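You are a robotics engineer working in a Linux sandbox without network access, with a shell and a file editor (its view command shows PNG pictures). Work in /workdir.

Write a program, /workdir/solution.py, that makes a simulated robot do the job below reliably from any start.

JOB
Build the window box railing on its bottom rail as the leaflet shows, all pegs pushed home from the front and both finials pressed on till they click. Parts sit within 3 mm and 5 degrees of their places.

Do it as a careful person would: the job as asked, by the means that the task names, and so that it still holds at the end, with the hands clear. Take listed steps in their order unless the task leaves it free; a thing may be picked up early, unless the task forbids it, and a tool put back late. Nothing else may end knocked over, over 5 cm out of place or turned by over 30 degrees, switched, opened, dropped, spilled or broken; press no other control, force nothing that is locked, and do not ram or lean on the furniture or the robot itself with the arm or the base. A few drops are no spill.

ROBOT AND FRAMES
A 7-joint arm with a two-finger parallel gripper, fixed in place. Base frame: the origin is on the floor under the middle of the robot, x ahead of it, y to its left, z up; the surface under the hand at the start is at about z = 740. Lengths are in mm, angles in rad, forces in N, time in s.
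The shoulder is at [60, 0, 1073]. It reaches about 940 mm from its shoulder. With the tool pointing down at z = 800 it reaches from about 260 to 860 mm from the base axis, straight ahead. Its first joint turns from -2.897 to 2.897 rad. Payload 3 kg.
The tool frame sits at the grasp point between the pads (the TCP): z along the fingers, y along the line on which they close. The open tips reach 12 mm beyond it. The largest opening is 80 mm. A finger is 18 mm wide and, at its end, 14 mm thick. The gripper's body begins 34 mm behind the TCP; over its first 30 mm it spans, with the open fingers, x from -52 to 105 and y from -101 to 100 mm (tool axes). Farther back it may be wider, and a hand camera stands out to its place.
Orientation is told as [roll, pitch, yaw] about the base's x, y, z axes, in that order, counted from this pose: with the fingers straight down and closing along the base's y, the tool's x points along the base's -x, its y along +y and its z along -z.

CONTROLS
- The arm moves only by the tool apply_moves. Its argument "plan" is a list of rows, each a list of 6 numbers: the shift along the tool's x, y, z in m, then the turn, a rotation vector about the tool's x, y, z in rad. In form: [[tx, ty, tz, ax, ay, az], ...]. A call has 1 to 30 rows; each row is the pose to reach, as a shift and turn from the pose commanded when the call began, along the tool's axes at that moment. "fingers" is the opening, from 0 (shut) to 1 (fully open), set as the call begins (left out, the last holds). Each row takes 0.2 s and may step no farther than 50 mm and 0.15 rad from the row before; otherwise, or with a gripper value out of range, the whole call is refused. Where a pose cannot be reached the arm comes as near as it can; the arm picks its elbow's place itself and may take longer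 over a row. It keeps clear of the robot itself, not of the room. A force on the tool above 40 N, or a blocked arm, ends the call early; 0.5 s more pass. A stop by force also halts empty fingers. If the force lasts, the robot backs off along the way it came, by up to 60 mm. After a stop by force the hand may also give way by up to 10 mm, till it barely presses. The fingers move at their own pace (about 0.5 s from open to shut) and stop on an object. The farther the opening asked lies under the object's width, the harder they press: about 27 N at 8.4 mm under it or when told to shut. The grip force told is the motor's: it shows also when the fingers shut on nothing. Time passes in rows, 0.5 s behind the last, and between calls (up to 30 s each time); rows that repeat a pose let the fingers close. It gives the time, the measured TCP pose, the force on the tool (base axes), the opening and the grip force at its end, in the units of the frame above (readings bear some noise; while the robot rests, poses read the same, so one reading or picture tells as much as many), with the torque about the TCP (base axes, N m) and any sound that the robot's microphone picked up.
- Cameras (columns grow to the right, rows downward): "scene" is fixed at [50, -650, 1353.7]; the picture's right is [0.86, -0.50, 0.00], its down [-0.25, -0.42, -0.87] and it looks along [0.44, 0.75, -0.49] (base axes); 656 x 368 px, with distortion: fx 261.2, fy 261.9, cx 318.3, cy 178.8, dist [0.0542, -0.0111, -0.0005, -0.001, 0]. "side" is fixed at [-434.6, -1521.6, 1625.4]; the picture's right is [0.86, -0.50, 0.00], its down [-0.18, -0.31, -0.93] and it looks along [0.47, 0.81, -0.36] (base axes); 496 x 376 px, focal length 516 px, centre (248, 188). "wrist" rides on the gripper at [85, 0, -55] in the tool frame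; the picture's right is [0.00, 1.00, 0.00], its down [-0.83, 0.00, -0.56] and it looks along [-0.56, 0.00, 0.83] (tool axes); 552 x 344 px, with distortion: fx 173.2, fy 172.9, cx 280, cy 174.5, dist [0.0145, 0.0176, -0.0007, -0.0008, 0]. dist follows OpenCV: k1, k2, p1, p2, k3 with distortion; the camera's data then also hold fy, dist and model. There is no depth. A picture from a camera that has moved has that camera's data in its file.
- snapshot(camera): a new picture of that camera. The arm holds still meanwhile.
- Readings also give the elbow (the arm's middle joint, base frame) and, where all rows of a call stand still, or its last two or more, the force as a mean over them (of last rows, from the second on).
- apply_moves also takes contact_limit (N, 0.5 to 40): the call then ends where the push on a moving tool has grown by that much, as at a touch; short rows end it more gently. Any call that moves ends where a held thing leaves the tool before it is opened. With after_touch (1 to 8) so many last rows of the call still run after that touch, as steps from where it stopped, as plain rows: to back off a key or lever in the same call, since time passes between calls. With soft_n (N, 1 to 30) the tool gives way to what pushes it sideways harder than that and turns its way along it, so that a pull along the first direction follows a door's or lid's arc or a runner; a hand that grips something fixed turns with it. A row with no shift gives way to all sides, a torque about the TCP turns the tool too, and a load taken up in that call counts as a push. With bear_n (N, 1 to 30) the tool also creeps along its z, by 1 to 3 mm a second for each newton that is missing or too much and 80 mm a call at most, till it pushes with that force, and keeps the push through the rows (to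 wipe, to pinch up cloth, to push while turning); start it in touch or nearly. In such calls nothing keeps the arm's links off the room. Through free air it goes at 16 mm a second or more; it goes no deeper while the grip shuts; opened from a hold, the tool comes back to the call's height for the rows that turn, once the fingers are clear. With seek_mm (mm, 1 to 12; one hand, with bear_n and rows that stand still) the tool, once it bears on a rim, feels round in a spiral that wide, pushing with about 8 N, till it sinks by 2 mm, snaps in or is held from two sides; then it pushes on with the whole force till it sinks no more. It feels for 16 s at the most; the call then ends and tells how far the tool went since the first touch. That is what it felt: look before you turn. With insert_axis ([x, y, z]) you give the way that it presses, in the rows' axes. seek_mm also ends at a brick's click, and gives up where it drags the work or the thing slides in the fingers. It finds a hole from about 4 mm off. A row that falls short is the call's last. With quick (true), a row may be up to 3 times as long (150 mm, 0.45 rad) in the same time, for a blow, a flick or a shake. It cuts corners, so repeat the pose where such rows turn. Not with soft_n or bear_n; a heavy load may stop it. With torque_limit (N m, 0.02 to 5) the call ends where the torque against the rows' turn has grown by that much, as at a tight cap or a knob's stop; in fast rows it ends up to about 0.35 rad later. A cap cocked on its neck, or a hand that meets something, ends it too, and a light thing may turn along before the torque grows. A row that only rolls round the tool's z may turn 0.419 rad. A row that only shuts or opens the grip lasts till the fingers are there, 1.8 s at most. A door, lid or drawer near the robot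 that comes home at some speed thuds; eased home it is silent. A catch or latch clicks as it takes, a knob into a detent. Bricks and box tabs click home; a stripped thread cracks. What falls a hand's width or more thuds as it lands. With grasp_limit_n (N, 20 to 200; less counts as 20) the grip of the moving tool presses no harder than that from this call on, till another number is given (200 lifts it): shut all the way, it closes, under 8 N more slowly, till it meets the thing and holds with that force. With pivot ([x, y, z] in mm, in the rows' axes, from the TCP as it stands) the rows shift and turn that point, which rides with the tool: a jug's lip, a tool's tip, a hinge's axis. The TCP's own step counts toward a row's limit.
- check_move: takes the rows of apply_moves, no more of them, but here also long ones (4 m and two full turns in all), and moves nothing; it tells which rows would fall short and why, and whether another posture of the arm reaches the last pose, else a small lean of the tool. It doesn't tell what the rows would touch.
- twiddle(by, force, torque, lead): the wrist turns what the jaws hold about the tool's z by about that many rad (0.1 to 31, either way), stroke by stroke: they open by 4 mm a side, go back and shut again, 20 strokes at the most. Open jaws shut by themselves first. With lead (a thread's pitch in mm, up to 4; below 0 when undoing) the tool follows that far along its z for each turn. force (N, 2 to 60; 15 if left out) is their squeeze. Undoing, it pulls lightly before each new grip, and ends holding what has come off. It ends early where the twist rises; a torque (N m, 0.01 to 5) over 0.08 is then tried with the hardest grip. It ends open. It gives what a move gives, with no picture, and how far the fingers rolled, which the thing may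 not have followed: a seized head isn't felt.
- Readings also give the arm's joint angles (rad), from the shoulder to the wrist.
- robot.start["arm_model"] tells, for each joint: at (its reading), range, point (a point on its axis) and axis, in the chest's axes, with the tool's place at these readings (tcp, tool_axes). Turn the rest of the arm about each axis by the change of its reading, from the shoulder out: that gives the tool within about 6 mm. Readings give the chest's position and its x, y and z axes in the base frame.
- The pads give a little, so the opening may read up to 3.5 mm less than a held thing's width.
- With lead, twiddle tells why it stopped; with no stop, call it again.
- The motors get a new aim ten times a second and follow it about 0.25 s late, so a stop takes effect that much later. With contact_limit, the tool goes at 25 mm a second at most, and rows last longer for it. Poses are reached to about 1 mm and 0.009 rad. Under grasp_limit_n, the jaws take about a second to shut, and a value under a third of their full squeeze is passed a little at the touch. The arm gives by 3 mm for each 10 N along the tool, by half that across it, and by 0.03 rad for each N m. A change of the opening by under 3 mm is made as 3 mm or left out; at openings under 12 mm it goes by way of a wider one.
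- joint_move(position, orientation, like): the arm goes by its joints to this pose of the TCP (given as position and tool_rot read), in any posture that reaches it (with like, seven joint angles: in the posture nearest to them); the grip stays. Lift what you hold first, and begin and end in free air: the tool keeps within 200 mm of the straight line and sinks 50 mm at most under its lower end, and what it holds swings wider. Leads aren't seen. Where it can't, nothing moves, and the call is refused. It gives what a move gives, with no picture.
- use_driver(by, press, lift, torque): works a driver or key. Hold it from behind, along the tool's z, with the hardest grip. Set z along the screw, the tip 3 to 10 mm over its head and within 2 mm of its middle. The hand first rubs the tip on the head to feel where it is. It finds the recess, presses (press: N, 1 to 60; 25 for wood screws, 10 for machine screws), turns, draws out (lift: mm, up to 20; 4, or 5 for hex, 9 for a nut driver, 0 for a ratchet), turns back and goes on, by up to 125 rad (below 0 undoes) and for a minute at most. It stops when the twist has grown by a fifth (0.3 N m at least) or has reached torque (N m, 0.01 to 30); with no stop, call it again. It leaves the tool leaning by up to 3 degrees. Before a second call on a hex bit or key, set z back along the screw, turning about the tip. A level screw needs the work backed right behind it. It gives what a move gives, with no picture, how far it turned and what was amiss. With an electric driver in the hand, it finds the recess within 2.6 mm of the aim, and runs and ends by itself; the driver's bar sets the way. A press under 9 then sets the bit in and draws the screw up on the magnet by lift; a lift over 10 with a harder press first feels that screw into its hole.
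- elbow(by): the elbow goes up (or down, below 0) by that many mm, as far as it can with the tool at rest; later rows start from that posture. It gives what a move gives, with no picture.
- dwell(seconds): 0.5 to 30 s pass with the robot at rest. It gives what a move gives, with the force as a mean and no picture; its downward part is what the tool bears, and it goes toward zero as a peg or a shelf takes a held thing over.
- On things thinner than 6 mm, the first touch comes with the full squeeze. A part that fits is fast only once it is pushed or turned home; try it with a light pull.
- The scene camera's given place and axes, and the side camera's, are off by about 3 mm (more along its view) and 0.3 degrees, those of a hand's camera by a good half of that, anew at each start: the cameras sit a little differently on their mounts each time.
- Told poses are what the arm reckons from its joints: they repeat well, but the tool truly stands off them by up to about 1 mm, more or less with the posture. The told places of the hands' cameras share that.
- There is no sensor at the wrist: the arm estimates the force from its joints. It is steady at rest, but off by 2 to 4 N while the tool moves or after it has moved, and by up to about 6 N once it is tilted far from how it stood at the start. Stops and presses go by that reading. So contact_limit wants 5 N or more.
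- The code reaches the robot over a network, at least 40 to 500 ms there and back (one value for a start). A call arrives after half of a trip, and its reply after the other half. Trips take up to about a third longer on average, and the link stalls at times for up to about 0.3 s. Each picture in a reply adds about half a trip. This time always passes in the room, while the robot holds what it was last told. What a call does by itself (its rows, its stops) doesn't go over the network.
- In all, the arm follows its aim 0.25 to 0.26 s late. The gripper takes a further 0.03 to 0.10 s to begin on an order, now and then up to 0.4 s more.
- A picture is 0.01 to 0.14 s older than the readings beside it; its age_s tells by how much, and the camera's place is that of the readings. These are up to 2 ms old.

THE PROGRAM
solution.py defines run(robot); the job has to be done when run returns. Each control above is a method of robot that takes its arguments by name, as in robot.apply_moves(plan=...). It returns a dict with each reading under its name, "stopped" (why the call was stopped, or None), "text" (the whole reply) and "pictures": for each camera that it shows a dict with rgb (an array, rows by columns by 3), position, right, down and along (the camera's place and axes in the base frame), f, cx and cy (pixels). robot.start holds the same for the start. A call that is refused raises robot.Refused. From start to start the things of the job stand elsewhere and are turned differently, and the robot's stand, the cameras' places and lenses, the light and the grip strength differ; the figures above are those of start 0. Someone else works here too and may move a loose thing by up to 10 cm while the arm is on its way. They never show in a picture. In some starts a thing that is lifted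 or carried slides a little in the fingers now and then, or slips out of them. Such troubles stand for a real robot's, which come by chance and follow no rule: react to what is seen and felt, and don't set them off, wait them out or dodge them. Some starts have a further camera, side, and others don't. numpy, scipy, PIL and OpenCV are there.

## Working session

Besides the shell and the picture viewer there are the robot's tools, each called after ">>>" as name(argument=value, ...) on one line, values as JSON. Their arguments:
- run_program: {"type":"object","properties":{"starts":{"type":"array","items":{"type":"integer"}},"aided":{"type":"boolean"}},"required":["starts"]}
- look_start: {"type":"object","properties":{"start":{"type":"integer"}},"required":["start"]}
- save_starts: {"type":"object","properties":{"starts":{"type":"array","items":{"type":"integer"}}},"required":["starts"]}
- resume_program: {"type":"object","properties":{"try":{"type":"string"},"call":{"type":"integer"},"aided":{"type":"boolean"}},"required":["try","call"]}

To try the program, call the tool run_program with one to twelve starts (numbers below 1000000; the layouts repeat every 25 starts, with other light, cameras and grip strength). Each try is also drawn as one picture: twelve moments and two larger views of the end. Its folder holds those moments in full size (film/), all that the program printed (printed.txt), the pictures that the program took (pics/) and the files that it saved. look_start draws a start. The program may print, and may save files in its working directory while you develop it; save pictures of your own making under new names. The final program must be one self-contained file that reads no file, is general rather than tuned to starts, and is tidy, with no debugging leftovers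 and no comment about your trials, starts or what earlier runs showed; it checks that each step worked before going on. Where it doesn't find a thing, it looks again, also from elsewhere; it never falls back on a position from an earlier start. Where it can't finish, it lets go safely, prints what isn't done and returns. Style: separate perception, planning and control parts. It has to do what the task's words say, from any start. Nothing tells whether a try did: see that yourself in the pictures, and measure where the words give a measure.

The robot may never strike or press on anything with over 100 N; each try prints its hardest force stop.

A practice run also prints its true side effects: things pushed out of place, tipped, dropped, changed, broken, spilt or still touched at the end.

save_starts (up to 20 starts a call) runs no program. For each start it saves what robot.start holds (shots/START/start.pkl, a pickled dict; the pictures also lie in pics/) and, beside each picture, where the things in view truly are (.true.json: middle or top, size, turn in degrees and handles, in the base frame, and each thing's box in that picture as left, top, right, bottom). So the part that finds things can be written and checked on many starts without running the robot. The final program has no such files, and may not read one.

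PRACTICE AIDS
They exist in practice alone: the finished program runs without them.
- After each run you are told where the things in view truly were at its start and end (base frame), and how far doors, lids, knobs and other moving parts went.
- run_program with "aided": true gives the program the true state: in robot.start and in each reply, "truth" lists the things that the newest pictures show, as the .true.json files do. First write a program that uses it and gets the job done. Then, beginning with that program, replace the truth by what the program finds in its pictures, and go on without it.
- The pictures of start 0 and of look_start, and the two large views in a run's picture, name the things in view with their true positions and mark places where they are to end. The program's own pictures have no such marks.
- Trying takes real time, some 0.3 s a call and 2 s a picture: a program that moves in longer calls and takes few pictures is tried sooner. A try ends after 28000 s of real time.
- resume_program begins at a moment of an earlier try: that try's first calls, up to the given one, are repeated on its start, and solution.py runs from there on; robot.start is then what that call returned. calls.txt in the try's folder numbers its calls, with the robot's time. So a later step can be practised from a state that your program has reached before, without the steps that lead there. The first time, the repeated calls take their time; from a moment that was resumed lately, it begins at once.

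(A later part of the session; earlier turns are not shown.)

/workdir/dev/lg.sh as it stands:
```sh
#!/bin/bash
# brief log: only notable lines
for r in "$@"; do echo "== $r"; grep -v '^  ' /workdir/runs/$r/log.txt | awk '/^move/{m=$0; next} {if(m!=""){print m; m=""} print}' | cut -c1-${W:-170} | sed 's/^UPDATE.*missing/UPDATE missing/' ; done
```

>>> run_program(starts=[327,339,317,300,308,311,312,313,318], aided=false)

```text
start 327: the program ran to its end; ended at 936 s after 604 calls; force stops 2, the hardest at 44 N; side effects: none; picture: runs/036_start327/film.png
truly, at the start (base frame, mm): heart board middle [-14.0, 672.0, 824.0], turned -45.0 degrees; fir board middle [-64.0, 721.0, 824.0], turned -45.0 degrees; heart board middle [-22.0, 764.0, 824.0], turned -45.0 degrees; fir board middle [28.0, 714.0, 824.0], turned -45.0 degrees; heart board middle [113.0, 799.0, 824.0], turned -45.0 degrees; fir board middle [70.0, 757.0, 824.0], turned -45.0 degrees; heart board middle [21.0, 806.0, 824.0], turned -45.0 degrees; railing post middle [365.0, 383.0, 757.0], turned -127.0 degrees; peg middle [481.0, 461.0, 747.0], turned -179.0 degrees; peg middle [489.0, 302.0, 760.0], turned -43.0 degrees; railing post middle [448.0, 299.0, 774.0], turned -153.0 degrees; peg middle [509.0, 272.0, 760.0], turned -45.0 degrees; peg middle [535.0, 247.0, 760.0], turned -45.0 degrees; top rail middle [194.0, 456.0, 767.0], turned -45.0 degrees; finial middle [328.0, 216.0, 764.0], turned -61.0 degrees; finial middle [453.0, 208.0, 764.0], turned -53.0 degrees
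truly, at the end (base frame, mm): heart board middle [412.0, 457.0, 858.0], turned -45.0 degrees; fir board middle [304.0, 565.0, 858.0], turned -45.0 degrees; heart board middle [340.0, 529.0, 858.0], turned -45.0 degrees; fir board middle [376.0, 493.0, 858.0], turned -45.0 degrees; heart board middle [195.0, 674.0, 858.0], turned -45.0 degrees; fir board middle [232.0, 638.0, 858.0], turned -45.0 degrees; heart board middle [268.0, 601.0, 858.0], turned -45.0 degrees; railing post middle [446.0, 425.0, 869.0], turned 135.0 degrees; peg middle [439.0, 418.0, 939.0], turned -45.0 degrees; peg middle [155.0, 701.0, 939.0], turned -45.0 degrees; railing post middle [163.0, 707.0, 869.0], turned -45.0 degrees; peg middle [439.0, 418.0, 784.0], turned -46.0 degrees; peg middle [156.0, 700.0, 784.0], turned -44.0 degrees; top rail middle [304.0, 566.0, 941.0], turned -45.0 degrees; finial middle [446.0, 425.0, 980.0], turned 58.0 degrees; finial middle [163.0, 707.0, 980.0], turned -14.0 degrees

start 339: the program ran to its end; ended at 840 s after 558 calls; force stops 2, the hardest at 42 N; side effects: none; picture: runs/036_start339/film.png
truly, at the start (base frame, mm): heart board middle [365.0, 535.0, 824.0], turned -90.0 degrees; fir board middle [365.0, 605.0, 824.0], turned -90.0 degrees; heart board middle [425.0, 605.0, 824.0], turned -90.0 degrees; fir board middle [425.0, 535.0, 824.0], turned -90.0 degrees; heart board middle [545.0, 535.0, 824.0], turned -90.0 degrees; fir board middle [485.0, 535.0, 824.0], turned -90.0 degrees; heart board middle [485.0, 605.0, 824.0], turned -90.0 degrees; railing post middle [266.0, -55.0, 757.0], turned 164.0 degrees; peg middle [428.0, -43.0, 757.0], turned -92.0 degrees; peg middle [452.0, -82.0, 760.0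], turned -90.0 degrees; railing post middle [398.0, -47.0, 781.0], turned -91.0 degrees; peg middle [452.0, -118.0, 760.0], turned -90.0 degrees; peg middle [452.0, -154.0, 760.0], turned -90.0 degrees; top rail middle [360.0, 235.0, 767.0], turned -90.0 degrees; finial middle [329.0, -51.0, 756.0], turned -159.0 degrees; finial middle [354.0, -136.0, 764.0], turned -68.0 degrees
truly, at the end (base frame, mm): heart board middle [515.0, 82.0, 858.0], turned -90.0 degrees; fir board middle [515.0, 235.0, 858.0], turned -90.0 degrees; heart board middle [515.0, 184.0, 858.0], turned -90.0 degrees; fir board middle [515.0, 133.0, 858.0], turned -90.0 degrees; heart board middle [515.0, 388.0, 858.0], turned 90.0 degrees; fir board middle [515.0, 337.0, 858.0], turned -90.0 degrees; heart board middle [515.0, 286.0, 858.0], turned -90.0 degrees; railing post middle [515.0, 435.0, 870.0], turned 90.0 degrees; peg middle [506.0, 35.0, 939.0], turned -90.0 degrees; peg middle [505.0, 435.0, 784.0], turned -90.0 degrees; railing post middle [515.0, 35.0, 870.0], turned 90.0 degrees; peg middle [505.0, 35.0, 785.0], turned -90.0 degrees; peg middle [505.0, 435.0, 940.0], turned -90.0 degrees; top rail middle [515.0, 235.0, 941.0], turned -90.0 degrees; finial middle [515.0, 35.0, 980.0], turned -45.0 degrees; finial middle [515.0, 435.0, 980.0], turned -31.0 degrees
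truly, parts that move: cordless screwdriver chuck turns from 0 (shut) to 360 (open) degrees: -0 at the start, -0 to -0 on the way, -0 at the end

start 317: the program ran to its end; ended at 740 s after 478 calls; force stops 1, the hardest at 40 N; side effects: none; picture: runs/036_start317/film.png
truly, at the start (base frame, mm): heart board middle [601.0, 85.0, 824.0], turned -135.0 degrees; fir board middle [651.0, 134.0, 824.0], turned -135.0 degrees; heart board middle [693.0, 92.0, 824.0], turned -135.0 degrees; fir board middle [643.0, 43.0, 824.0], turned -135.0 degrees; heart board middle [728.0, -42.0, 824.0], turned -135.0 degrees; fir board middle [686.0, 0.0, 824.0], turned -135.0 degrees; heart board middle [735.0, 50.0, 824.0], turned -135.0 degrees; railing post middle [392.0, -539.0, 757.0], turned -174.0 degrees; peg middle [252.0, -388.0, 760.0], turned -135.0 degrees; peg middle [227.0, -413.0, 760.0], turned -135.0 degrees; railing post middle [462.0, -326.0, 841.0], turned -10.0 degrees; peg middle [201.0, -439.0, 760.0], turned -135.0 degrees; peg middle [176.0, -464.0, 760.0], turned -135.0 degrees; top rail middle [385.0, -124.0, 767.0], turned -135.0 degrees; finial middle [171.0, -327.0, 764.0], turned -144.0 degrees; finial middle [106.0, -308.0, 764.0], turned -152.0 degrees
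truly, at the end (base frame, mm): heart board middle [387.0, -342.0, 858.0], turned -135.0 degrees; fir board middle [495.0, -233.0, 858.0], turned -135.0 degrees; heart board middle [459.0, -270.0, 858.0], turned -135.0 degrees; fir board middle [423.0, -306.0, 858.0], turned -135.0 degrees; heart board middle [603.0, -125.0, 858.0], turned -135.0 degrees; fir board middle [567.0, -161.0, 858.0], turned -135.0 degrees; heart board middle [531.0, -197.0, 858.0], turned -135.0 degrees; railing post middle [354.0, -375.0, 870.0], turned -135.0 degrees; peg middle [347.0, -369.0, 939.0], turned -135.0 degrees; peg middle [630.0, -85.0, 939.0], turned -135.0 degrees; railing post middle [636.0, -92.0, 870.0], turned 45.0 degrees; peg middle [347.0, -368.0, 784.0], turned -135.0 degrees; peg middle [630.0, -85.0, 784.0], turned -134.0 degrees; top rail middle [495.0, -234.0, 941.0], turned -135.0 degrees; finial middle [636.0, -92.0, 980.0], turned -101.0 degrees; finial middle [354.0, -375.0, 980.0], turned -125.0 degrees

start 300: the program ran to its end; ended at 986 s after 506 calls; force stops 2, the hardest at 44 N; side effects: none; picture: runs/036_start300/film.png
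truly, at the start (base frame, mm): heart board middle [415.0, 485.0, 824.0], turned -90.0 degrees; fir board middle [415.0, 555.0, 824.0], turned -90.0 degrees; heart board middle [475.0, 555.0, 824.0], turned -90.0 degrees; fir board middle [475.0, 485.0, 824.0], turned -90.0 degrees; heart board middle [595.0, 485.0, 824.0], turned -90.0 degrees; fir board middle [535.0, 485.0, 824.0], turned -90.0 degrees; heart board middle [535.0, 555.0, 824.0], turned -90.0 degrees; railing post middle [762.0, -237.0, 757.0], turned 93.0 degrees; peg middle [503.0, -96.0, 760.0], turned -88.0 degrees; peg middle [502.0, -132.0, 760.0], turned -90.0 degrees; railing post middle [441.0, -73.0, 760.0], turned 107.0 degrees; peg middle [502.0, -168.0, 760.0], turned -90.0 degrees; peg middle [502.0, -204.0, 760.0], turned -90.0 degrees; top rail middle [430.0, 181.0, 767.0], turned -90.0 degrees; finial middle [411.0, -126.0, 764.0], turned -80.0 degrees; finial middle [410.0, -185.0, 764.0], turned -90.0 degrees
truly, at the end (base frame, mm): heart board middle [565.0, 32.0, 858.0], turned -90.0 degrees; fir board middle [565.0, 185.0, 858.0], turned -90.0 degrees; heart board middle [565.0, 134.0, 858.0], turned -90.0 degrees; fir board middle [565.0, 83.0, 858.0], turned -90.0 degrees; heart board middle [565.0, 338.0, 858.0], turned -90.0 degrees; fir board middle [565.0, 287.0, 858.0], turned -90.0 degrees; heart board middle [565.0, 236.0, 858.0], turned -90.0 degrees; railing post middle [565.0, 385.0, 869.0], turned 90.0 degrees; peg middle [556.0, -15.0, 939.0], turned -90.0 degrees; peg middle [555.0, 385.0, 939.0], turned -90.0 degrees; railing post middle [565.0, -15.0, 869.0], turned 90.0 degrees; peg middle [555.0, -15.0, 784.0], turned -89.0 degrees; peg middle [555.0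, 385.0, 784.0], turned -89.0 degrees; top rail middle [565.0, 185.0, 941.0], turned -90.0 degrees; finial middle [565.0, -15.0, 980.0], turned -72.0 degrees; finial middle [565.0, 385.0, 980.0], turned -83.0 degrees

start 308: the program ran to its end; ended at 1064 s after 541 calls; force stops 1, the hardest at 41 N; side effects: none; picture: runs/036_start308/film.png
truly, at the start (base frame, mm): heart board middle [415.0, 535.0, 824.0], turned -90.0 degrees; fir board middle [415.0, 605.0, 824.0], turned -90.0 degrees; heart board middle [475.0, 605.0, 824.0], turned -90.0 degrees; fir board middle [475.0, 535.0, 824.0], turned -90.0 degrees; heart board middle [595.0, 535.0, 824.0], turned -90.0 degrees; fir board middle [535.0, 535.0, 824.0], turned -90.0 degrees; heart board middle [535.0, 605.0, 824.0], turned -90.0 degrees; railing post middle [476.0, 85.0, 757.0], turned -82.0 degrees; peg middle [502.0, -46.0, 760.0], turned -90.0 degrees; peg middle [502.0, -82.0, 760.0], turned -90.0 degrees; railing post middle [683.0, -48.0, 757.0], turned 26.0 degrees; peg middle [502.0, -118.0, 760.0], turned -90.0 degrees; peg middle [482.0, -190.0, 747.0], turned 76.0 degrees; top rail middle [409.0, 235.0, 767.0], turned -90.0 degrees; finial middle [518.0, 26.0, 764.0], turned -79.0 degrees; finial middle [325.0, -135.0, 764.0], turned -126.0 degrees
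truly, at the end (base frame, mm): heart board middle [565.0, 82.0, 858.0], turned -90.0 degrees; fir board middle [565.0, 235.0, 858.0], turned -90.0 degrees; heart board middle [565.0, 184.0, 858.0], turned -90.0 degrees; fir board middle [565.0, 133.0, 858.0], turned -90.0 degrees; heart board middle [565.0, 388.0, 858.0], turned -90.0 degrees; fir board middle [565.0, 337.0, 858.0], turned -90.0 degrees; heart board middle [565.0, 286.0, 858.0], turned -90.0 degrees; railing post middle [565.0, 35.0, 869.0], turned 90.0 degrees; peg middle [555.0, 35.0, 784.0], turned -90.0 degrees; peg middle [555.0, 435.0, 939.0], turned -90.0 degrees; railing post middle [565.0, 435.0, 869.0], turned 90.0 degrees; peg middle [555.0, 435.0, 785.0], turned -90.0 degrees; peg middle [556.0, 34.0, 939.0], turned 90.0 degrees; top rail middle [565.0, 235.0, 941.0], turned -90.0 degrees; finial middle [565.0, 435.0, 980.0], turned -25.0 degrees; finial middle [565.0, 35.0, 980.0], turned -91.0 degrees

start 311: the program ran to its end; ended at 808 s after 533 calls; force stops 1, the hardest at 42 N; side effects: none; picture: runs/036_start311/film.png
truly, at the start (base frame, mm): heart board middle [21.0, 636.0, 824.0], turned -45.0 degrees; fir board middle [-28.0, 686.0, 824.0], turned -45.0 degrees; heart board middle [14.0, 728.0, 824.0], turned -45.0 degrees; fir board middle [64.0, 679.0, 824.0], turned -45.0 degrees; heart board middle [148.0, 764.0, 824.0], turned -45.0 degrees; fir board middle [106.0, 721.0, 824.0], turned -45.0 degrees; heart board middle [57.0, 771.0, 824.0], turned -45.0 degrees; railing post middle [379.0, 372.0, 757.0], turned -128.0 degrees; peg middle [494.0, 287.0, 760.0], turned -42.0 degrees; peg middle [519.0, 262.0, 760.0], turned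 -45.0 degrees; railing post middle [457.0, 283.0, 769.0], turned -46.0 degrees; peg middle [545.0, 237.0, 760.0], turned -45.0 degrees; peg middle [570.0, 211.0, 760.0], turned -45.0 degrees; top rail middle [230.0, 421.0, 767.0], turned -45.0 degrees; finial middle [403.0, 173.0, 764.0], turned -40.0 degrees; finial middle [469.0, 105.0, 764.0], turned -39.0 degrees
truly, at the end (base frame, mm): heart board middle [448.0, 422.0, 858.0], turned -45.0 degrees; fir board middle [339.0, 530.0, 858.0], turned -45.0 degrees; heart board middle [376.0, 494.0, 858.0], turned 135.0 degrees; fir board middle [412.0, 458.0, 858.0], turned -45.0 degrees; heart board middle [231.0, 639.0, 858.0], turned -45.0 degrees; fir board middle [267.0, 602.0, 858.0], turned -45.0 degrees; heart board middle [303.0, 566.0, 858.0], turned -45.0 degrees; railing post middle [481.0, 389.0, 870.0], turned 135.0 degrees; peg middle [475.0, 382.0, 939.0], turned -45.0 degrees; peg middle [192.0, 664.0, 939.0], turned -45.0 degrees; railing post middle [198.0, 672.0, 870.0], turned -45.0 degrees; peg middle [473.0, 382.0, 784.0], turned -46.0 degrees; peg middle [191.0, 665.0, 784.0], turned -44.0 degrees; top rail middle [340.0, 530.0, 941.0], turned -45.0 degrees; finial middle [481.0, 389.0, 980.0], turned -21.0 degrees; finial middle [198.0, 672.0, 980.0], turned 23.0 degrees

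start 312: the program ran to its end; ended at 860 s after 470 calls; force stops 2, the hardest at 42 N; side effects: none; picture: runs/036_start312/film.png
truly, at the start (base frame, mm): heart board middle [415.0, 485.0, 824.0], turned -90.0 degrees; fir board middle [415.0, 555.0, 824.0], turned -90.0 degrees; heart board middle [475.0, 555.0, 824.0], turned -90.0 degrees; fir board middle [475.0, 485.0, 824.0], turned -90.0 degrees; heart board middle [595.0, 485.0, 824.0], turned -90.0 degrees; fir board middle [535.0, 485.0, 824.0], turned -90.0 degrees; heart board middle [535.0, 555.0, 824.0], turned -90.0 degrees; railing post middle [344.0, -23.0, 757.0], turned 21.0 degrees; peg middle [483.0, -46.0, 747.0], turned -129.0 degrees; peg middle [502.0, -132.0, 760.0], turned -87.0 degrees; railing post middle [453.0, -116.0, 773.0], turned 99.0 degrees; peg middle [502.0, -168.0, 760.0], turned -90.0 degrees; peg middle [502.0, -204.0, 760.0], turned -90.0 degrees; top rail middle [410.0, 185.0, 767.0], turned -90.0 degrees; finial middle [476.0, -13.0, 764.0], turned -74.0 degrees; finial middle [435.0, -157.0, 764.0], turned -98.0 degrees
truly, at the end (base frame, mm): heart board middle [565.0, 32.0, 858.0], turned -90.0 degrees; fir board middle [565.0, 185.0, 858.0], turned -90.0 degrees; heart board middle [565.0, 134.0, 858.0], turned -90.0 degrees; fir board middle [565.0, 83.0, 858.0], turned -90.0 degrees; heart board middle [565.0, 338.0, 858.0], turned -90.0 degrees; fir board middle [565.0, 287.0, 858.0], turned -90.0 degrees; heart board middle [565.0, 236.0, 858.0], turned -90.0 degrees; railing post middle [565.0, -15.0, 869.0], turned -90.0 degrees; peg middle [556.0, -15.0, 939.0], turned -90.0 degrees; peg middle [556.0, 385.0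, 939.0], turned -90.0 degrees; railing post middle [565.0, 385.0, 869.0], turned -90.0 degrees; peg middle [555.0, -15.0, 784.0], turned -91.0 degrees; peg middle [555.0, 385.0, 784.0], turned -89.0 degrees; top rail middle [565.0, 185.0, 941.0], turned -90.0 degrees; finial middle [565.0, -15.0, 980.0], turned -131.0 degrees; finial middle [565.0, 385.0, 980.0], turned -39.0 degrees

start 313: the program ran to its end; ended at 833 s after 522 calls; force stops 2, the hardest at 43 N; side effects: none; picture: runs/036_start313/film.png
truly, at the start (base frame, mm): heart board middle [127.0, 601.0, 824.0], turned -45.0 degrees; fir board middle [78.0, 651.0, 824.0], turned -45.0 degrees; heart board middle [120.0, 693.0, 824.0], turned -45.0 degrees; fir board middle [169.0, 644.0, 824.0], turned -45.0 degrees; heart board middle [254.0, 728.0, 824.0], turned -45.0 degrees; fir board middle [212.0, 686.0, 824.0], turned -45.0 degrees; heart board middle [162.0, 735.0, 824.0], turned -45.0 degrees; railing post middle [551.0, 274.0, 840.0], turned 69.0 degrees; peg middle [572.0, 222.0, 749.0], turned -89.0 degrees; peg middle [625.0, 227.0, 760.0], turned -45.0 degrees; railing post middle [471.0, 135.0, 757.0], turned 98.0 degrees; peg middle [651.0, 201.0, 760.0], turned -45.0 degrees; peg middle [676.0, 176.0, 760.0], turned -45.0 degrees; top rail middle [336.0, 386.0, 767.0], turned -45.0 degrees; finial middle [548.0, 173.0, 764.0], turned -45.0 degrees; finial middle [575.0, 69.0, 764.0], turned -45.0 degrees
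truly, at the end (base frame, mm): heart board middle [554.0, 387.0, 858.0], turned -45.0 degrees; fir board middle [445.0, 495.0, 858.0], turned -45.0 degrees; heart board middle [481.0, 459.0, 858.0], turned -45.0 degrees; fir board middle [517.0, 423.0, 858.0], turned -45.0 degrees; heart board middle [337.0, 603.0, 858.0], turned -45.0 degrees; fir board middle [373.0, 567.0, 858.0], turned -45.0 degrees; heart board middle [409.0, 531.0, 858.0], turned -45.0 degrees; railing post middle [304.0, 637.0, 869.0], turned 135.0 degrees; peg middle [581.0, 347.0, 939.0], turned -45.0 degrees; peg middle [297.0, 630.0, 939.0], turned -45.0 degrees; railing post middle [587.0, 354.0, 869.0], turned 135.0 degrees; peg middle [580.0, 347.0, 784.0], turned -45.0 degrees; peg middle [297.0, 629.0, 784.0], turned -45.0 degrees; top rail middle [446.0, 495.0, 941.0], turned -45.0 degrees; finial middle [587.0, 354.0, 980.0], turned -17.0 degrees; finial middle [304.0, 637.0, 980.0], turned 22.0 degrees

start 318: the program ran to its end; ended at 730 s after 463 calls; force stops 2, the hardest at 43 N; side effects: none; picture: runs/036_start318/film.png
truly, at the start (base frame, mm): heart board middle [56.0, 672.0, 824.0], turned -45.0 degrees; fir board middle [7.0, 721.0, 824.0], turned -45.0 degrees; heart board middle [49.0, 764.0, 824.0], turned -45.0 degrees; fir board middle [99.0, 714.0, 824.0], turned -45.0 degrees; heart board middle [184.0, 799.0, 824.0], turned -45.0 degrees; fir board middle [141.0, 757.0, 824.0], turned -45.0 degrees; heart board middle [92.0, 806.0, 824.0], turned -45.0 degrees; railing post middle [394.0, 597.0, 840.0], turned -40.0 degrees; peg middle [529.0, 323.0, 760.0], turned -45.0 degrees; peg middle [555.0, 298.0, 760.0],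 turned -45.0 degrees; railing post middle [585.0, 219.0, 771.0], turned -135.0 degrees; peg middle [580.0, 273.0, 760.0], turned -47.0 degrees; peg middle [540.0, 246.0, 749.0], turned -92.0 degrees; top rail middle [265.0, 456.0, 767.0], turned -45.0 degrees; finial middle [363.0, 262.0, 764.0], turned -76.0 degrees; finial middle [516.0, 179.0, 764.0], turned -48.0 degrees
truly, at the end (base frame, mm): heart board middle [483.0, 457.0, 858.0], turned -45.0 degrees; fir board middle [375.0, 565.0, 858.0], turned -45.0 degrees; heart board middle [411.0, 529.0, 858.0], turned -45.0 degrees; fir board middle [447.0, 493.0, 858.0], turned -45.0 degrees; heart board middle [266.0, 674.0, 858.0], turned -45.0 degrees; fir board middle [303.0, 638.0, 858.0], turned -45.0 degrees; heart board middle [339.0, 602.0, 858.0], turned -45.0 degrees; railing post middle [233.0, 707.0, 869.0], turned -45.0 degrees; peg middle [226.0, 700.0, 784.0], turned -44.0 degrees; peg middle [509.0, 417.0, 784.0], turned -45.0 degrees; railing post middle [516.0, 425.0, 869.0], turned 135.0 degrees; peg middle [226.0, 700.0, 939.0], turned -45.0 degrees; peg middle [510.0, 418.0, 939.0], turned -45.0 degrees; top rail middle [375.0, 566.0, 941.0], turned -45.0 degrees; finial middle [516.0, 425.0, 980.0], turned -61.0 degrees; finial middle [233.0, 707.0, 980.0], turned 18.0 degrees
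```

```bash
cd /workdir; for s in 327 339 317 300 308 311 312 313 318; do echo "== $s"; cat runs/036_start$s/printed.txt | cut -c1-160; done; cat dev/lg2.sh
```

```text
== 327
== 339
== 317
== 300
== 308
== 311
== 312
== 313
== 318
#!/bin/bash
for r in "$@"; do W=${W:-120} /workdir/dev/lg.sh $r | grep -v '^bench\|^The rail\|^inspected\|^UPDATE missing \[\]\|^UPDATE \[\|^CONFIRM .* True\|^INSERTED.*calls 1[01]$\|^FOLLOW' | awk '/^move/{m=$0; next} /^END/{m=""} {if(m!=""){print m; m=""} print}'; done
```

View /workdir/runs/036_start308/film.png

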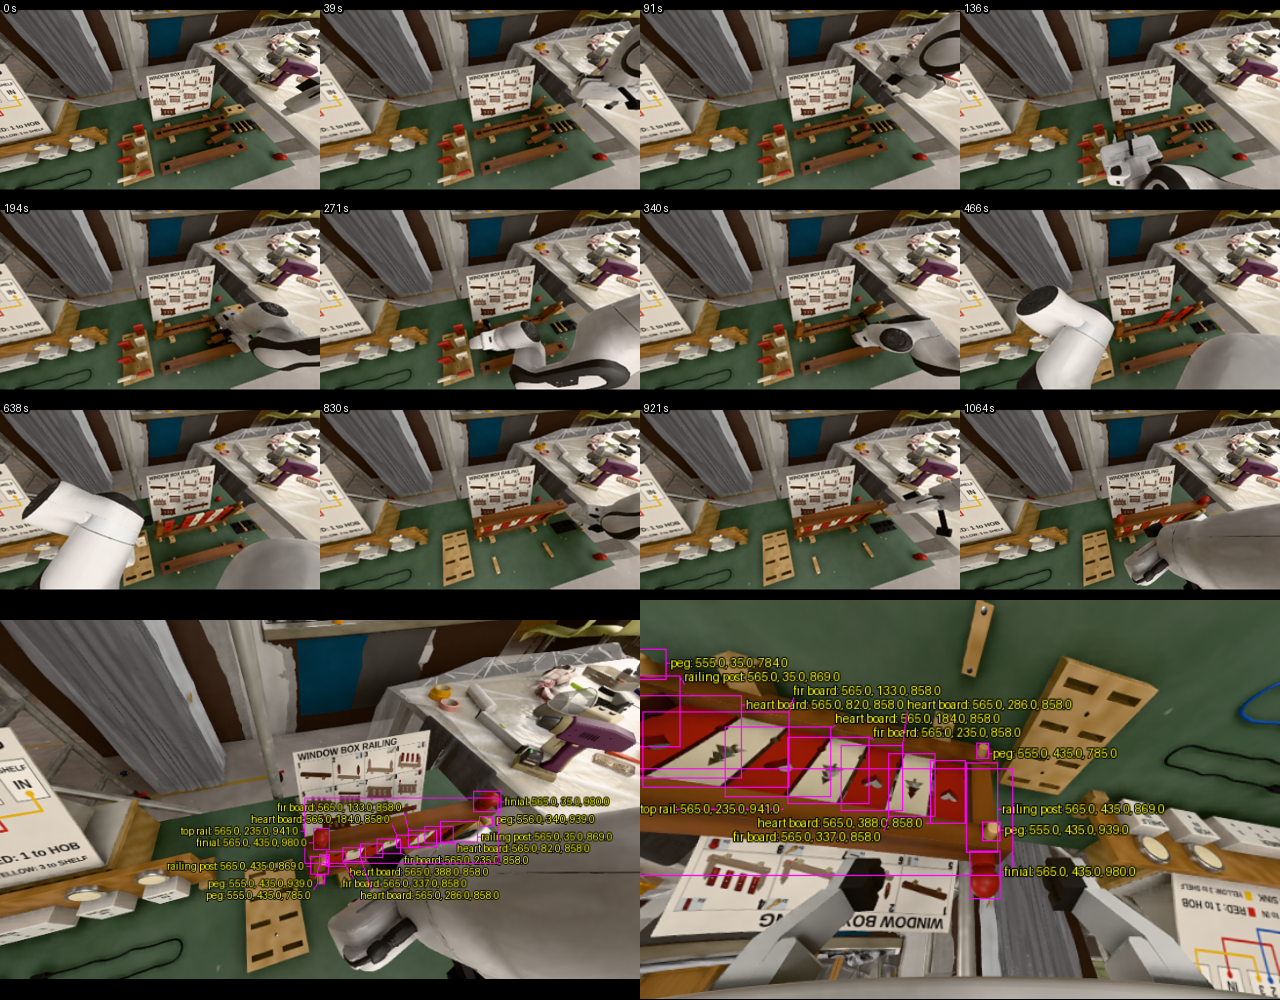

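```bash
cd /workdir && W=140 bash dev/lg2.sh 036_start327 036_start339 036_start317 036_start300 036_start308 036_start311 036_start312 036_start313 036_start318 | cut -c1-140
```

```text
== 036_start327
move Transfer peg [175, -298, 7] [-10, 200, 45] 1.84 t 197.6
CONFIRM peg False [0. 0. 0. 0. 0. 0.] -2.01 0.15 640
CONFIRM peg False [0. 0. 0. 0. 0. 0.] -1.71 0.13 656
SETBACK the peg is not where it should be # 147
At the lower pegs, the peg is not where it should be; trying anew.
move Transfer heart board [-30, 370, 84] [0, 51, 118] 0.46 t 474.9
GRIP SHIFT [ 2.4 -0.3 12.8  0.3 -0.2 -0.2] 0.85 0.67 2148
The heart board has slid in the fingers; allowing for it.
move Transfer finial [-230, -265, 24] [0, -200, 240] 0.37 t 808.4
SETBACK the part has slipped out # 522
At the finials, the part has slipped out; trying anew.
END 907 cpu 168 t 935.6
== 036_start339
move Transfer post [-249, -290, 17] [0, 200, 130] 3.34 t 107.0
SETBACK a move was refused: it found no way there; nothing moved # 86
move Transfer heart board [30, 300, 84] [0, 153, 118] 1.03 t 427.9
CONFIRM heart board False [0. 0. 0. 0. 0. 0.] 0.33 0.35 1015
move Transfer fir board [-90, 300, 84] [0, -102, 118] 0.45 t 469.6
GRIP SHIFT [-4.7 -0.7 27.3 -0.2  0.3  0.1] 0.76 0.76 1799
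The fir board has slid in the fingers; allowing for it.
move NoneType
SETBACK no peg can be brought in # 408
At the upper pegs, no peg can be brought in; trying anew.
move Transfer peg [-89, -278, 17] [-10, -200, 200] 2.08 t 667.1
SETBACK a move was refused: it found no way there; nothing moved # 456
SETBACK a move was refused: it found no way there; nothing moved # 457
SETBACK a move was refused: it found no way there; nothing moved # 458
END 803 cpu 141 t 839.5
== 036_start317
move Transfer fir board [-150, 370, 84] [0, 0, 118] 0.41 t 442.2
CONFIRM fir board False [0. 0. 0. 0. 0. 0.] -0.67 0.36 919
END 757 cpu 127 t 740.1
== 036_start300
move Transfer post [-124, -258, 20] [0, -200, 130] 4.91 t 131.4
SETBACK the fingers met something at the post # 72
At the posts, the fingers met something at the post; trying anew.
move Transfer heart board [-90, 370, 84] [0, -51, 118] 0.43 t 468.3
GRIP SHIFT [-0.  -0.4 13.9  0.1 -0.  -0.3] 0.94 0.70 2093
The heart board has slid in the fingers; allowing for it.
move Transfer finial [-153, -311, 25] [0, -200, 240] 0.32 t 917.8
CONFIRM heart board False [0. 0. 0. 0. 0. 0.] 0.86 0.39 3407
END 855 cpu 135 t 985.2
== 036_start308
move Transfer fir board [-30, 300, 84] [0, 102, 118] 0.52 t 629.4
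INSERTED 3.77 calls 13
move Transfer peg [-83, -426, 7] None 3.02 t 803.5
SETBACK a move was refused: it found no way there; nothing moved # 420
SETBACK a move was refused: it found no way there; nothing moved # 422
SETBACK a move was refused: it found no way there; nothing moved # 423
SETBACK a move was refused: it found no way there; nothing moved # 424
END 904 cpu 125 t 1063.0
== 036_start311
move Transfer heart board [-90, 370, 84] [0, -51, 118] 0.43 t 332.3
GRIP SHIFT [ 0.1  0.4 29.7 -0.1 -0.1 -0. ] 0.45 0.50 1630
The heart board has slid in the fingers; allowing for it.
SETBACK the part has slipped out # 210
At the heart boards, the part has slipped out; trying anew.
END 784 cpu 126 t 808.1
== 036_start312
END 804 cpu 122 t 859.0
== 036_start313
move Transfer fir board [-90, 300, 84] [0, -102, 118] 0.41 t 405.9
SETBACK the fir board has slipped out # 255
At the fir boards, the fir board has slipped out; trying anew.
END 771 cpu 127 t 832.6
== 036_start318
move Transfer heart board [-150, 300, 84] [0, -153, 118] 0.41 t 259.8
CONFIRM heart board False [0. 0. 0. 0. 0. 0.] -0.17 0.38 571
END 688 cpu 103 t 729.6
```

```bash
cd /workdir && grep -v '^  ' runs/036_start339/log.txt | awk '/no peg can/{f=1} f' | head -24 | cut -c1-260; echo; grep -v '^  ' runs/036_start339/log.txt | grep -B12 'no peg can' | head -14 | cut -c1-200; echo ======; grep -v '^  ' runs/036_start327/log.txt | head -30 | cut -c1-220
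```

```text
SETBACK no peg can be brought in # 408
At the upper pegs, no peg can be brought in; trying anew.
UPDATE [('fini', [-161, -371, 24]), ('fini', [-186, -286, 16]), ('leaf', [210, 4, 0]), ('peg', [-89, -278, 17])] missing []
move Transfer peg [-89, -278, 17] [-10, -200, 200] 2.08 t 667.1
SETBACK a move was refused: it found no way there; nothing moved # 456
FOLLOW False # 456
SETBACK a move was refused: it found no way there; nothing moved # 457
FOLLOW False # 457
SETBACK a move was refused: it found no way there; nothing moved # 458
FOLLOW False # 458
move Transfer finial [-161, -371, 24] [0, 200, 240] 0.55 t 729.8
move Transfer finial [-186, -286, 16] [0, -200, 240] 1.78 t 780.6
CONFIRM finial True [-0.7 -0.9  2.8 -0.8  0.5 -0.1] 0.94 0.89 1975
CONFIRM finial True [ 0.8  1.3 -4.1  2.  -1.7 -0. ] 0.98 0.68 1717
inspected [('hea', -1.3, 1.4, 2.2), ('hea', -2.0, 0.4, 2.5), ('hea', -1.2, 0.2, 1.9), ('hea', -1.4, 0.4, 1.7), ('fir', -1.6, 0.3, 0.6), ('fir', -1.5, 0.2, 0.4), ('fir', -1.5, 0.3, 0.6), ('fin', 0.1, 0.6, 3.9)] 16
The railing is built.
END 803 cpu 141 t 839.5

move Transfer heart board [-90, 370, 84] [0, -51, 118] 0.45 t 366.5
move Transfer heart board [-30, 371, 84] [0, 51, 118] 0.43 t 397.9
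move Transfer heart board [30, 300, 84] [0, 153, 118] 1.03 t 427.9
CONFIRM heart board False [0. 0. 0. 0. 0. 0.] 0.33 0.35 1015
move Transfer fir board [-90, 300, 84] [0, -102, 118] 0.45 t 469.6
GRIP SHIFT [-4.7 -0.7 27.3 -0.2  0.3  0.1] 0.76 0.76 1799
The fir board has slid in the fingers; allowing for it.
move Transfer fir board [-150, 370, 85] [0, 0, 118] 0.42 t 499.9
move Transfer fir board [-30, 300, 83] [0, 102, 118] 0.49 t 528.9
move Transfer top rail [-155, 0, 27] [0, 0, 200] 0.26 t 556.8
move Transfer peg [-62, -389, 20] [-10, 200, 200] 0.73 t 586.9
move NoneType
SETBACK no peg can be brought in # 408
At the upper pegs, no peg can be brought in; trying anew.
======
bench 0.77 [-0.462  0.611  0.533  0.001  0.001  0.   ]
UPDATE [('leaf', [200, -2, 0]), ('hear', [30, 299, 83]), ('fir ', [-30, 300, 84]), ('fir ', [-90, 300, 84]), ('hear', [-150, 299, 84]), ('fir ', [-150, 370, 84]), ('hear', [-90, 370, 84]), ('hear', [-30, 370, 84]), ('top
move Transfer post [-87, -290, 34] [0, 200, 130] 1.56 t 37.6
move Transfer peg [51, -200, 8] None 2.8 t 99.9
CONFIRM peg True [ 0.2  3.   0.4  0.   0.6 -3.6] 0.88 0.56 1116
move Transfer post [-86, -172, 17] [0, -200, 130] 3.53 t 136.8
move Transfer peg [175, -297, 10] [-10, 200, 45] 1.84 t 180.2
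move Transfer peg [175, -298, 7] [-10, 200, 45] 1.84 t 197.6
CONFIRM peg False [0. 0. 0. 0. 0. 0.] -2.01 0.15 640
CONFIRM peg False [0. 0. 0. 0. 0. 0.] -1.71 0.13 656
SETBACK the peg is not where it should be # 147
At the lower pegs, the peg is not where it should be; trying anew.
UPDATE [('hear', [30, 299, 83]), ('fir ', [-30, 300, 84]), ('fir ', [-90, 300, 84]), ('hear', [-150, 299, 84]), ('fir ', [-150, 370, 84]), ('hear', [-90, 370, 84]), ('hear', [-30, 370, 84]), ('top ', [-155, 0, 26]), ('fi
move Transfer peg [-63, -389, 20] [-10, 200, 45] 2.05 t 287.9
move Transfer peg [-63, -353, 21] [-10, -200, 45] 1.97 t 357.6
move Transfer heart board [-150, 299, 84] [0, -153, 118] 0.42 t 412.4
move Transfer heart board [-90, 370, 84] [0, -51, 118] 0.45 t 443.5
move Transfer heart board [-30, 370, 84] [0, 51, 118] 0.46 t 474.9
GRIP SHIFT [ 2.4 -0.3 12.8  0.3 -0.2 -0.2] 0.85 0.67 2148
The heart board has slid in the fingers; allowing for it.
move Transfer heart board [30, 299, 83] [0, 153, 118] 1.08 t 506.5
move Transfer fir board [-90, 300, 84] [0, -102, 118] 0.44 t 542.3
move Transfer fir board [-150, 370, 84] [0, 0, 118] 0.41 t 574.9
move Transfer fir board [-30, 300, 84] [0, 102, 118] 0.56 t 604.7
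move Transfer top rail [-155, 0, 26] [0, 0, 200] 0.19 t 636.3
move Transfer peg [-56, -317, 20] [-10, 200, 200] 0.97 t 671.7
move Transfer peg [-59, 192, 7] [-10, -200, 200] 1.71 t 723.3
move Transfer finial [-147, -359, 24] [0, 200, 240] 0.33 t 766.8
move Transfer finial [-230, -265, 24] [0, -200, 240] 0.37 t 808.4
SETBACK the part has slipped out # 522
```

```bash
cd /workdir && cat dev/probe.py | cut -c1-220; sed -n 450,464p runs/036_start339/calls.txt | cut -c1-330
```

```text
# ---- dev probe
import builtins,pickle,time,traceback,os
np.set_printoptions(precision=3,suppress=True,linewidth=250)
_LOG=open('log.txt','w'); _T0=time.time(); _N=[0,0]
def print(*a): builtins.print(*[round(float(x),2) if isinstance(x,(float,np.floating)) else tuple(round(float(y),2) for y in x) if isinstance(x,tuple) else x for x in a],file=_LOG,flush=True)
class _Proxy:
    def __init__(s,r): s._r=r; s.start=r.start; s.Refused=r.Refused
    def __getattr__(s,n):
        def f(**k):
            _N[0]+=1
            try: r=getattr(s._r,n)(**k)
            except s._r.Refused as e: print('  #',_N[0],n,'REFUSED',str(e)[:300],'FROM',s.b.arm.joints.tolist(),'TO',np.round(k.get('like',0),3).tolist()); raise
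            if n=='snapshot':
                b=s.b; c=k['camera']; p=dict(r['pictures'][c]); cv2.imwrite(f's{_N[0]:04d}.jpg',p.pop('rgb')[:,:,::-1],[1,96,cv2.IMWRITE_JPEG_SAMPLING_FACTOR,cv2.IMWRITE_JPEG_SAMPLING_FACTOR_444])
                pickle.dump(dict(pic=p,cam=c,reading={a:v for a,v in b.arm.reading.items() if a!='pictures'},frame=b.arm.frame,mount=b.arm.mount,truth=r.get('truth'),parts=[(q.kind.name,q.pose,q.built,q is b.held) for q 
                print('  #',_N[0],'snap')
            else:
                ex={a:v for a,v in r.items() if a not in('stopped','text','time','position','tool_rot','force','ft_torque','gripper_width','gripper_force','joint angles','elbow','chest position','chest axes','pictures','
                print('  #',_N[0],n[:5],r['time'],{a:(len(v) if a=='plan' else round(v,2)) for a,v in k.items() if a not in('position','orientation','like')},place(inverse(s.b.arm.frame),r['position']).round(1),'F',(np.a
            return r
        return f
_upd=Scene.update
def _update(self,views):
    _upd(self,views); _N[1]+=1
    print('UPDATE',[(p.kind.name[:4],p.pose[:3,3].round().astype(int).tolist()) for p in self.parts if not p.built],'missing',[k.name for k in KINDS if self.missing(k)])
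    if _N[1]==1: pickle.dump((_P.b.arm.frame,[(p.kind.name,p.pose) for p in self.parts]),open('lay.pkl','wb'))
Scene.update=_update
def _wrap(cls,name,after=None,before=None):
    f=getattr(cls,name)
    def g(self,*a,**k):
        c=before(self,*a,**k) if before else None
        r=f(self,*a,**k)
        if after: after(self,r,c,*a,**k)
        return r
    setattr(cls,name,g)
_i=lambda v:np.round(v).astype(int).tolist()
_tw=lambda a,b:(to_twist(inverse(a)@b)*[1,1,1,57.3,57.3,57.3]).round(1)
_lk=lambda p,v,s:'%.2f %.2f %d'%likeness(p,v,s.bodies)
def _cf(s,r,c,p,v,*a,**k):
    t=_tw(c,p.pose); print('  confirm' if r and abs(t[:3]).max()<2.5 else 'CONFIRM',p.kind.name,r,t,_lk(p,v,s))
_wrap(Scene,'confirm',_cf,lambda s,p,*a,**k:p.pose)
_wrap(Scene,'in_hand',lambda s,r,c,p,T,v,*a,**k:print('  grip' if p.pose is c else 'GRIP SHIFT',_tw(np.eye(4),inverse(T)@p.pose@inverse(c)@T),_lk(p,[v],s)),lambda s,p,*a,**k:p.pose)
_wrap(Planner,'next_move',lambda s,r,c,*a:print('move',type(r).__name__,*([r.part.kind.name,_i(r.part.pose[:3,3]),_i(r.stroke) if isinstance(r,Drag) else r.seat and _i(r.seat.pose[:3,3]),r.cost,'t',_P.b.arm.reading['time
_wrap(Builder,'insert',lambda s,r,c,*a:print('  inserted' if _N[0]-c<9 else 'INSERTED',r,'calls',_N[0]-c),lambda *a:_N[0])
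_wrap(Builder,'press',lambda s,r,c,p,seat,f:print('  pressed',seat.misfit(p),seat in s.pressed))
_wrap(Builder,'inspect',lambda s,*a:print('inspected',[(p.kind.name[:3],)+tuple(np.round(np.multiply(seat.misfit(p),[1,1,57.3]),1).tolist()) for seat,p in s.filled.items() if np.abs(np.multiply(seat.misfit(p),[1,1,20])).
_wrap(Builder,'follow',lambda s,r,c,*a:None if r else print('FOLLOW False #',_N[0]))
_cal=calibrate
def calibrate(*a):
    r=_cal(*a); print('bench',r[2],to_twist(r[1])); return r
def _sb(self,m): Exception.__init__(self,m); print('SETBACK',m[:150],'#',_N[0])
Setback.__init__=_sb
_B=Builder; _run=run
def Builder(robot):
    _P.b=_B(_P); MAIN(_P.b); return _P.b
def run(robot):
    global _P
    _P=_Proxy(robot)
    try: _run(_P)
    except Exception: print(traceback.format_exc()); builtins.print(traceback.format_exc()[-300:])
    print('END',round(time.time()-_T0),'cpu',round(time.process_time()),'t',_P.b.arm.reading['time'])
450 690.8 s apply_moves
451 691.8 s apply_moves
452 693.6 s apply_moves
453 693.6 s snapshot
454 696.3 s joint_move
455 699.1 s joint_move
456 700.4 s joint_move
457 701.8 s joint_move
458 703.3 s joint_move
459 704.4 s joint_move
460 706.0 s apply_moves
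461 706.1 s snapshot
462 707.3 s apply_moves
463 709.3 s apply_moves
464 710.8 s apply_moves
```

```bash
cd /workdir && grep -E '^  # (45[3-9]|46[01]) ' runs/036_start339/log.txt | cut -c1-330; echo; awk '/# 13[0-9] |# 14[0-9] /' runs/036_start327/log.txt | cut -c1-230; cat dev/snap.py
```

```text
  # 453 apply 693.6 {'plan': 6} [-109.2 -276.2   60. ] F [-1.  1. -1.] w 14.4   {'stops so far': '2, the hardest at 42 N'}
  # 454 snap
  # 455 joint 696.3 {} [ -21.9 -277.8  297.4] F [-1.  1. -1.] w 14.4 0.02  {'stops so far': '2, the hardest at 42 N'}
  # 456 joint_move REFUSED it found no way there; nothing moved FROM [-0.192, -0.241, -0.232, 2.562, -2.056, -0.346, -1.358] TO [0.033, -0.202, -0.299, 2.688, -1.517, 0.047, -1.799]
  # 457 joint_move REFUSED it found no way there; nothing moved FROM [-0.192, -0.241, -0.232, 2.562, -2.056, -0.346, -1.358] TO [-0.192, -0.351, -0.026, 2.877, -1.478, 0.203, -1.766]
  # 458 joint_move REFUSED it found no way there; nothing moved FROM [-0.192, -0.241, -0.232, 2.562, -2.056, -0.346, -1.358] TO [-0.048, -0.509, -0.119, 2.833, -1.389, 0.084, -1.848]
  # 459 joint 699.1 {} [ -40.5 -256.2  253.7] F [-0.  1.  1.] w 14.4 0.01  {'stops so far': '2, the hardest at 42 N'}
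  # 460 joint 700.4 {} [ -20.1 -189.2  325.6] F [-1.  1. -1.] w 14.6 0.01  {'stops so far': '2, the hardest at 42 N'}
  # 461 joint 701.8 {} [ -54.8 -192.7  304.1] F [1. 0. 0.] w 14.6 0.02  {'stops so far': '2, the hardest at 42 N'}

  # 130 apply 229.6 {'plan': 5, 'contact_limit': 14} [-69.4 200.2  45.8] F [0. 1. 1.] w 14.6  stopped in row 5:  
  # 131 apply 231.4 {'plan': 5, 'contact_limit': 14} [-68.6 199.5  47. ] F [1. 2. 1.] w 14.6  stopped in row 5:  
  # 132 apply 232.9 {'plan': 4, 'contact_limit': 14} [-67.5 198.9  47.3] F [0. 2. 1.] w 14.6  stopped in row 4:  
  # 133 apply 234.3 {'plan': 4, 'contact_limit': 14} [-67.  199.6  47.7] F [-12.   4.  -3.] w 14.6   
  # 134 apply 235.9 {'plan': 1, 'fingers': 0.37} [-67.  199.7  47.7] F [1. 1. 2.] w 29.4   
  # 135 apply 237.4 {'plan': 5} [-74.2 171.5  93.2] F [2. 3. 1.] w 29.4   
  # 136 snap
  # 137 apply 239.7 {'plan': 6} [-79.7 171.  244.8] F [1. 2. 2.] w 29.4   
  # 138 joint 241.6 {} [-89.2 187.1 226.9] F [-1. -1.  1.] w 29.4 0.02  
  # 139 joint 242.6 {} [-89.1 229.2 195.8] F [ 0.  2. -0.] w 29.4 0.04  
  # 140 apply 243.4 {'plan': 1} [-89.4 229.  196.2] F [ 0.  2. -0.] w 29.4   
  # 141 apply 244.7 {'plan': 1, 'fingers': 1.0} [-89.4 229.  196.2] F [ 0.  2. -0.] w 80.0   
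  # 142 snap
  # 143 apply 246.0 {'plan': 1} [-90.2 229.2 219.8] F [-0.  1.  0.] w 80.0   
  # 144 joint 247.3 {} [-72.2 194.  235.9] F [ 1. -0.  0.] w 80.0 0.03  
  # 145 joint 249.0 {} [-86.8 172.8 211.7] F [-0. -0.  0.] w 80.0 0.02  
  # 146 apply 250.2 {'plan': 3} [-86.9 172.7 155.6] F [1. 0. 1.] w 80.0   
  # 147 snap
  # 148 apply 252.1 {'plan': 3} [-90.1 170.6 227. ] F [-1.  1.  1.] w 80.0   
  # 149 joint 253.9 {} [-154.3  310.5  294.8] F [ 1. -0. -0.] w 80.0 0.04  
import os; os.environ['OMP_NUM_THREADS']='1'
from lib import *
KN={k.name:k for k in S.KINDS+(S.LEAFLET,)}
import functools
@functools.lru_cache
def traits(run):
    return np.median([S.camera_traits(cv2.imread(f)[:,:,::-1]) for f in sorted(glob.glob(f'/workdir/runs/{run}/s[0-9]*.jpg'))[:11]],0)
def load(run,n):
    d=pickle.load(open(f'/workdir/runs/{run}/s{n:04d}.pkl','rb')); p=dict(d['pic']); p['rgb']=cv2.imread(f'/workdir/runs/{run}/s{n:04d}.jpg')[:,:,::-1]
    T=S.inverse(d['frame'])@toolpose(d['reading']); w=d['reading']['gripper_width']
    hand=[S.Body(S.HAND_BODY,T)]+[S.Body(S.FINGER,j) for j in S.jaws(T,w)]
    v=S.View(p,hand,traits(run)); v.pose=S.inverse(d['frame'])@v.pose@(d['mount'] if d['cam']=='wrist' else np.eye(4))
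    parts=[S.Part(KN[k].shape,P,KN[k],b) for k,P,b,h in d['parts']]; held=[q for q,x in zip(parts,d['parts']) if x[3]]
    return d,v,T,parts,(held[0] if held else None)
if __name__=='__main__':
    run=sys.argv[1]; ims=[]
    for n in sys.argv[2:]:
        d,v,T,parts,held=load(run,int(n)); b=S.FIXED+parts
        ims.append(overlay(v,b,2 if len(sys.argv)<=4 else 1,only=S.FIXED[:4]+parts))
    if len(ims)%2 and len(ims)>2: ims.append(ims[0]*0)
    cv2.imwrite('/workdir/v/a.png',np.vstack(ims) if len(ims)<=2 else np.vstack([np.hstack(ims[i:i+2]) for i in range(0,len(ims),2)]))
```

```bash
cd /workdir && awk '/# 1[012][0-9] /' runs/036_start327/log.txt | cut -c1-150; cd dev && python snap.py 036_start327 136 142
```

```text
  # 100 apply 177.4 {'plan': 2, 'contact_limit': 8.0} [ -14.8 -200.2  114.1] F [-3.  0.  2.] w 33.5  stopped in row 2:  
  # 101 apply 178.4 {'plan': 1, 'fingers': 0.6} [ -14.9 -200.3  114.2] F [-2.  1.  2.] w 48.7   
  # 102 apply 180.2 {'plan': 6} [ -64.5 -200.1  114.6] F [0. 2. 2.] w 48.7   
  # 103 snap
  # 104 apply 187.2 {'plan': 1, 'fingers': 0.38} [ -64.5 -199.9  114.6] F [0. 2. 2.] w 29.4   
  # 105 apply 188.6 {'plan': 3} [ -64.4 -199.3  203. ] F [-2.  2.  3.] w 29.4   
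  # 106 joint 190.4 {} [ -86.4 -229.8  255.2] F [0. 1. 2.] w 29.4 0.01  
  # 107 joint 192.2 {} [ -22.1 -245.4  297.8] F [-1.  1.  3.] w 29.4 0.02  
  # 108 joint 194.0 {} [  46.7 -266.6  241.7] F [1. 2. 2.] w 29.4 0.0  
  # 109 joint 195.6 {} [ 151.4 -317.4  222.4] F [-1.  0.  1.] w 29.4 0.01  
  # 110 apply 197.6 {'plan': 7} [ 151.8 -317.4   71.4] F [-0.  0.  1.] w 29.4   
  # 111 snap
  # 112 apply 204.0 {'plan': 1, 'fingers': 0.38} [ 151.7 -317.5   71.6] F [0. 0. 1.] w 29.4   
  # 113 apply 204.9 {'plan': 1} [ 156.6 -314.2   71.7] F [-0. -0.  0.] w 29.4   
  # 114 snap
  # 115 apply 206.3 {'plan': 3} [ 156.9 -314.    47.5] F [ 1.  1. -0.] w 29.4   
  # 116 apply 208.7 {'plan': 9, 'contact_limit': 8.0} [ 156.3 -313.6   21.4] F [0. 0. 1.] w 29.4   
  # 117 apply 209.7 {'plan': 1, 'fingers': 0.0} [ 156.3 -313.7   21.1] F [0. 0. 0.] w 14.6   
  # 118 apply 211.5 {'plan': 6} [ 156.3 -313.9   61.2] F [ 0.  3. -0.] w 14.6   
  # 119 snap
  # 120 apply 215.1 {'plan': 11} [ -64.4 -313.6  281.9] F [-0.  1. -1.] w 14.6   
  # 121 joint 216.7 {} [-134.1 -116.4  239.5] F [0. 1. 0.] w 14.6 0.01  
  # 122 joint 218.7 {} [-110.4  149.9  159.1] F [-1.  2.  1.] w 14.6 0.01  
  # 123 apply 220.3 {'plan': 5} [-92.  184.6  78.8] F [1. 3. 0.] w 14.6   
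  # 124 apply 222.0 {'plan': 6, 'contact_limit': 12.0} [-85.8 195.8  52. ] F [2. 3. 2.] w 14.6   
  # 125 snap
  # 126 apply 223.3 {'plan': 1} [-86.  195.7  51.9] F [2. 3. 2.] w 14.6   
  # 127 apply 225.2 {'plan': 10, 'contact_limit': 8.0} [-74.  196.5  50.8] F [0. 1. 2.] w 14.6  stopped in row 7:  
  # 128 apply 226.4 {'plan': 6, 'contact_limit': 8.0} [-74.2 195.9  51.5] F [0. 2. 2.] w 14.6  stopped in row 3:  
  # 129 apply 228.0 {'plan': 6, 'contact_limit': 14} [-72.5 197.9  48.7] F [-0.  1.  2.] w 14.6  stopped in row 5:  
```

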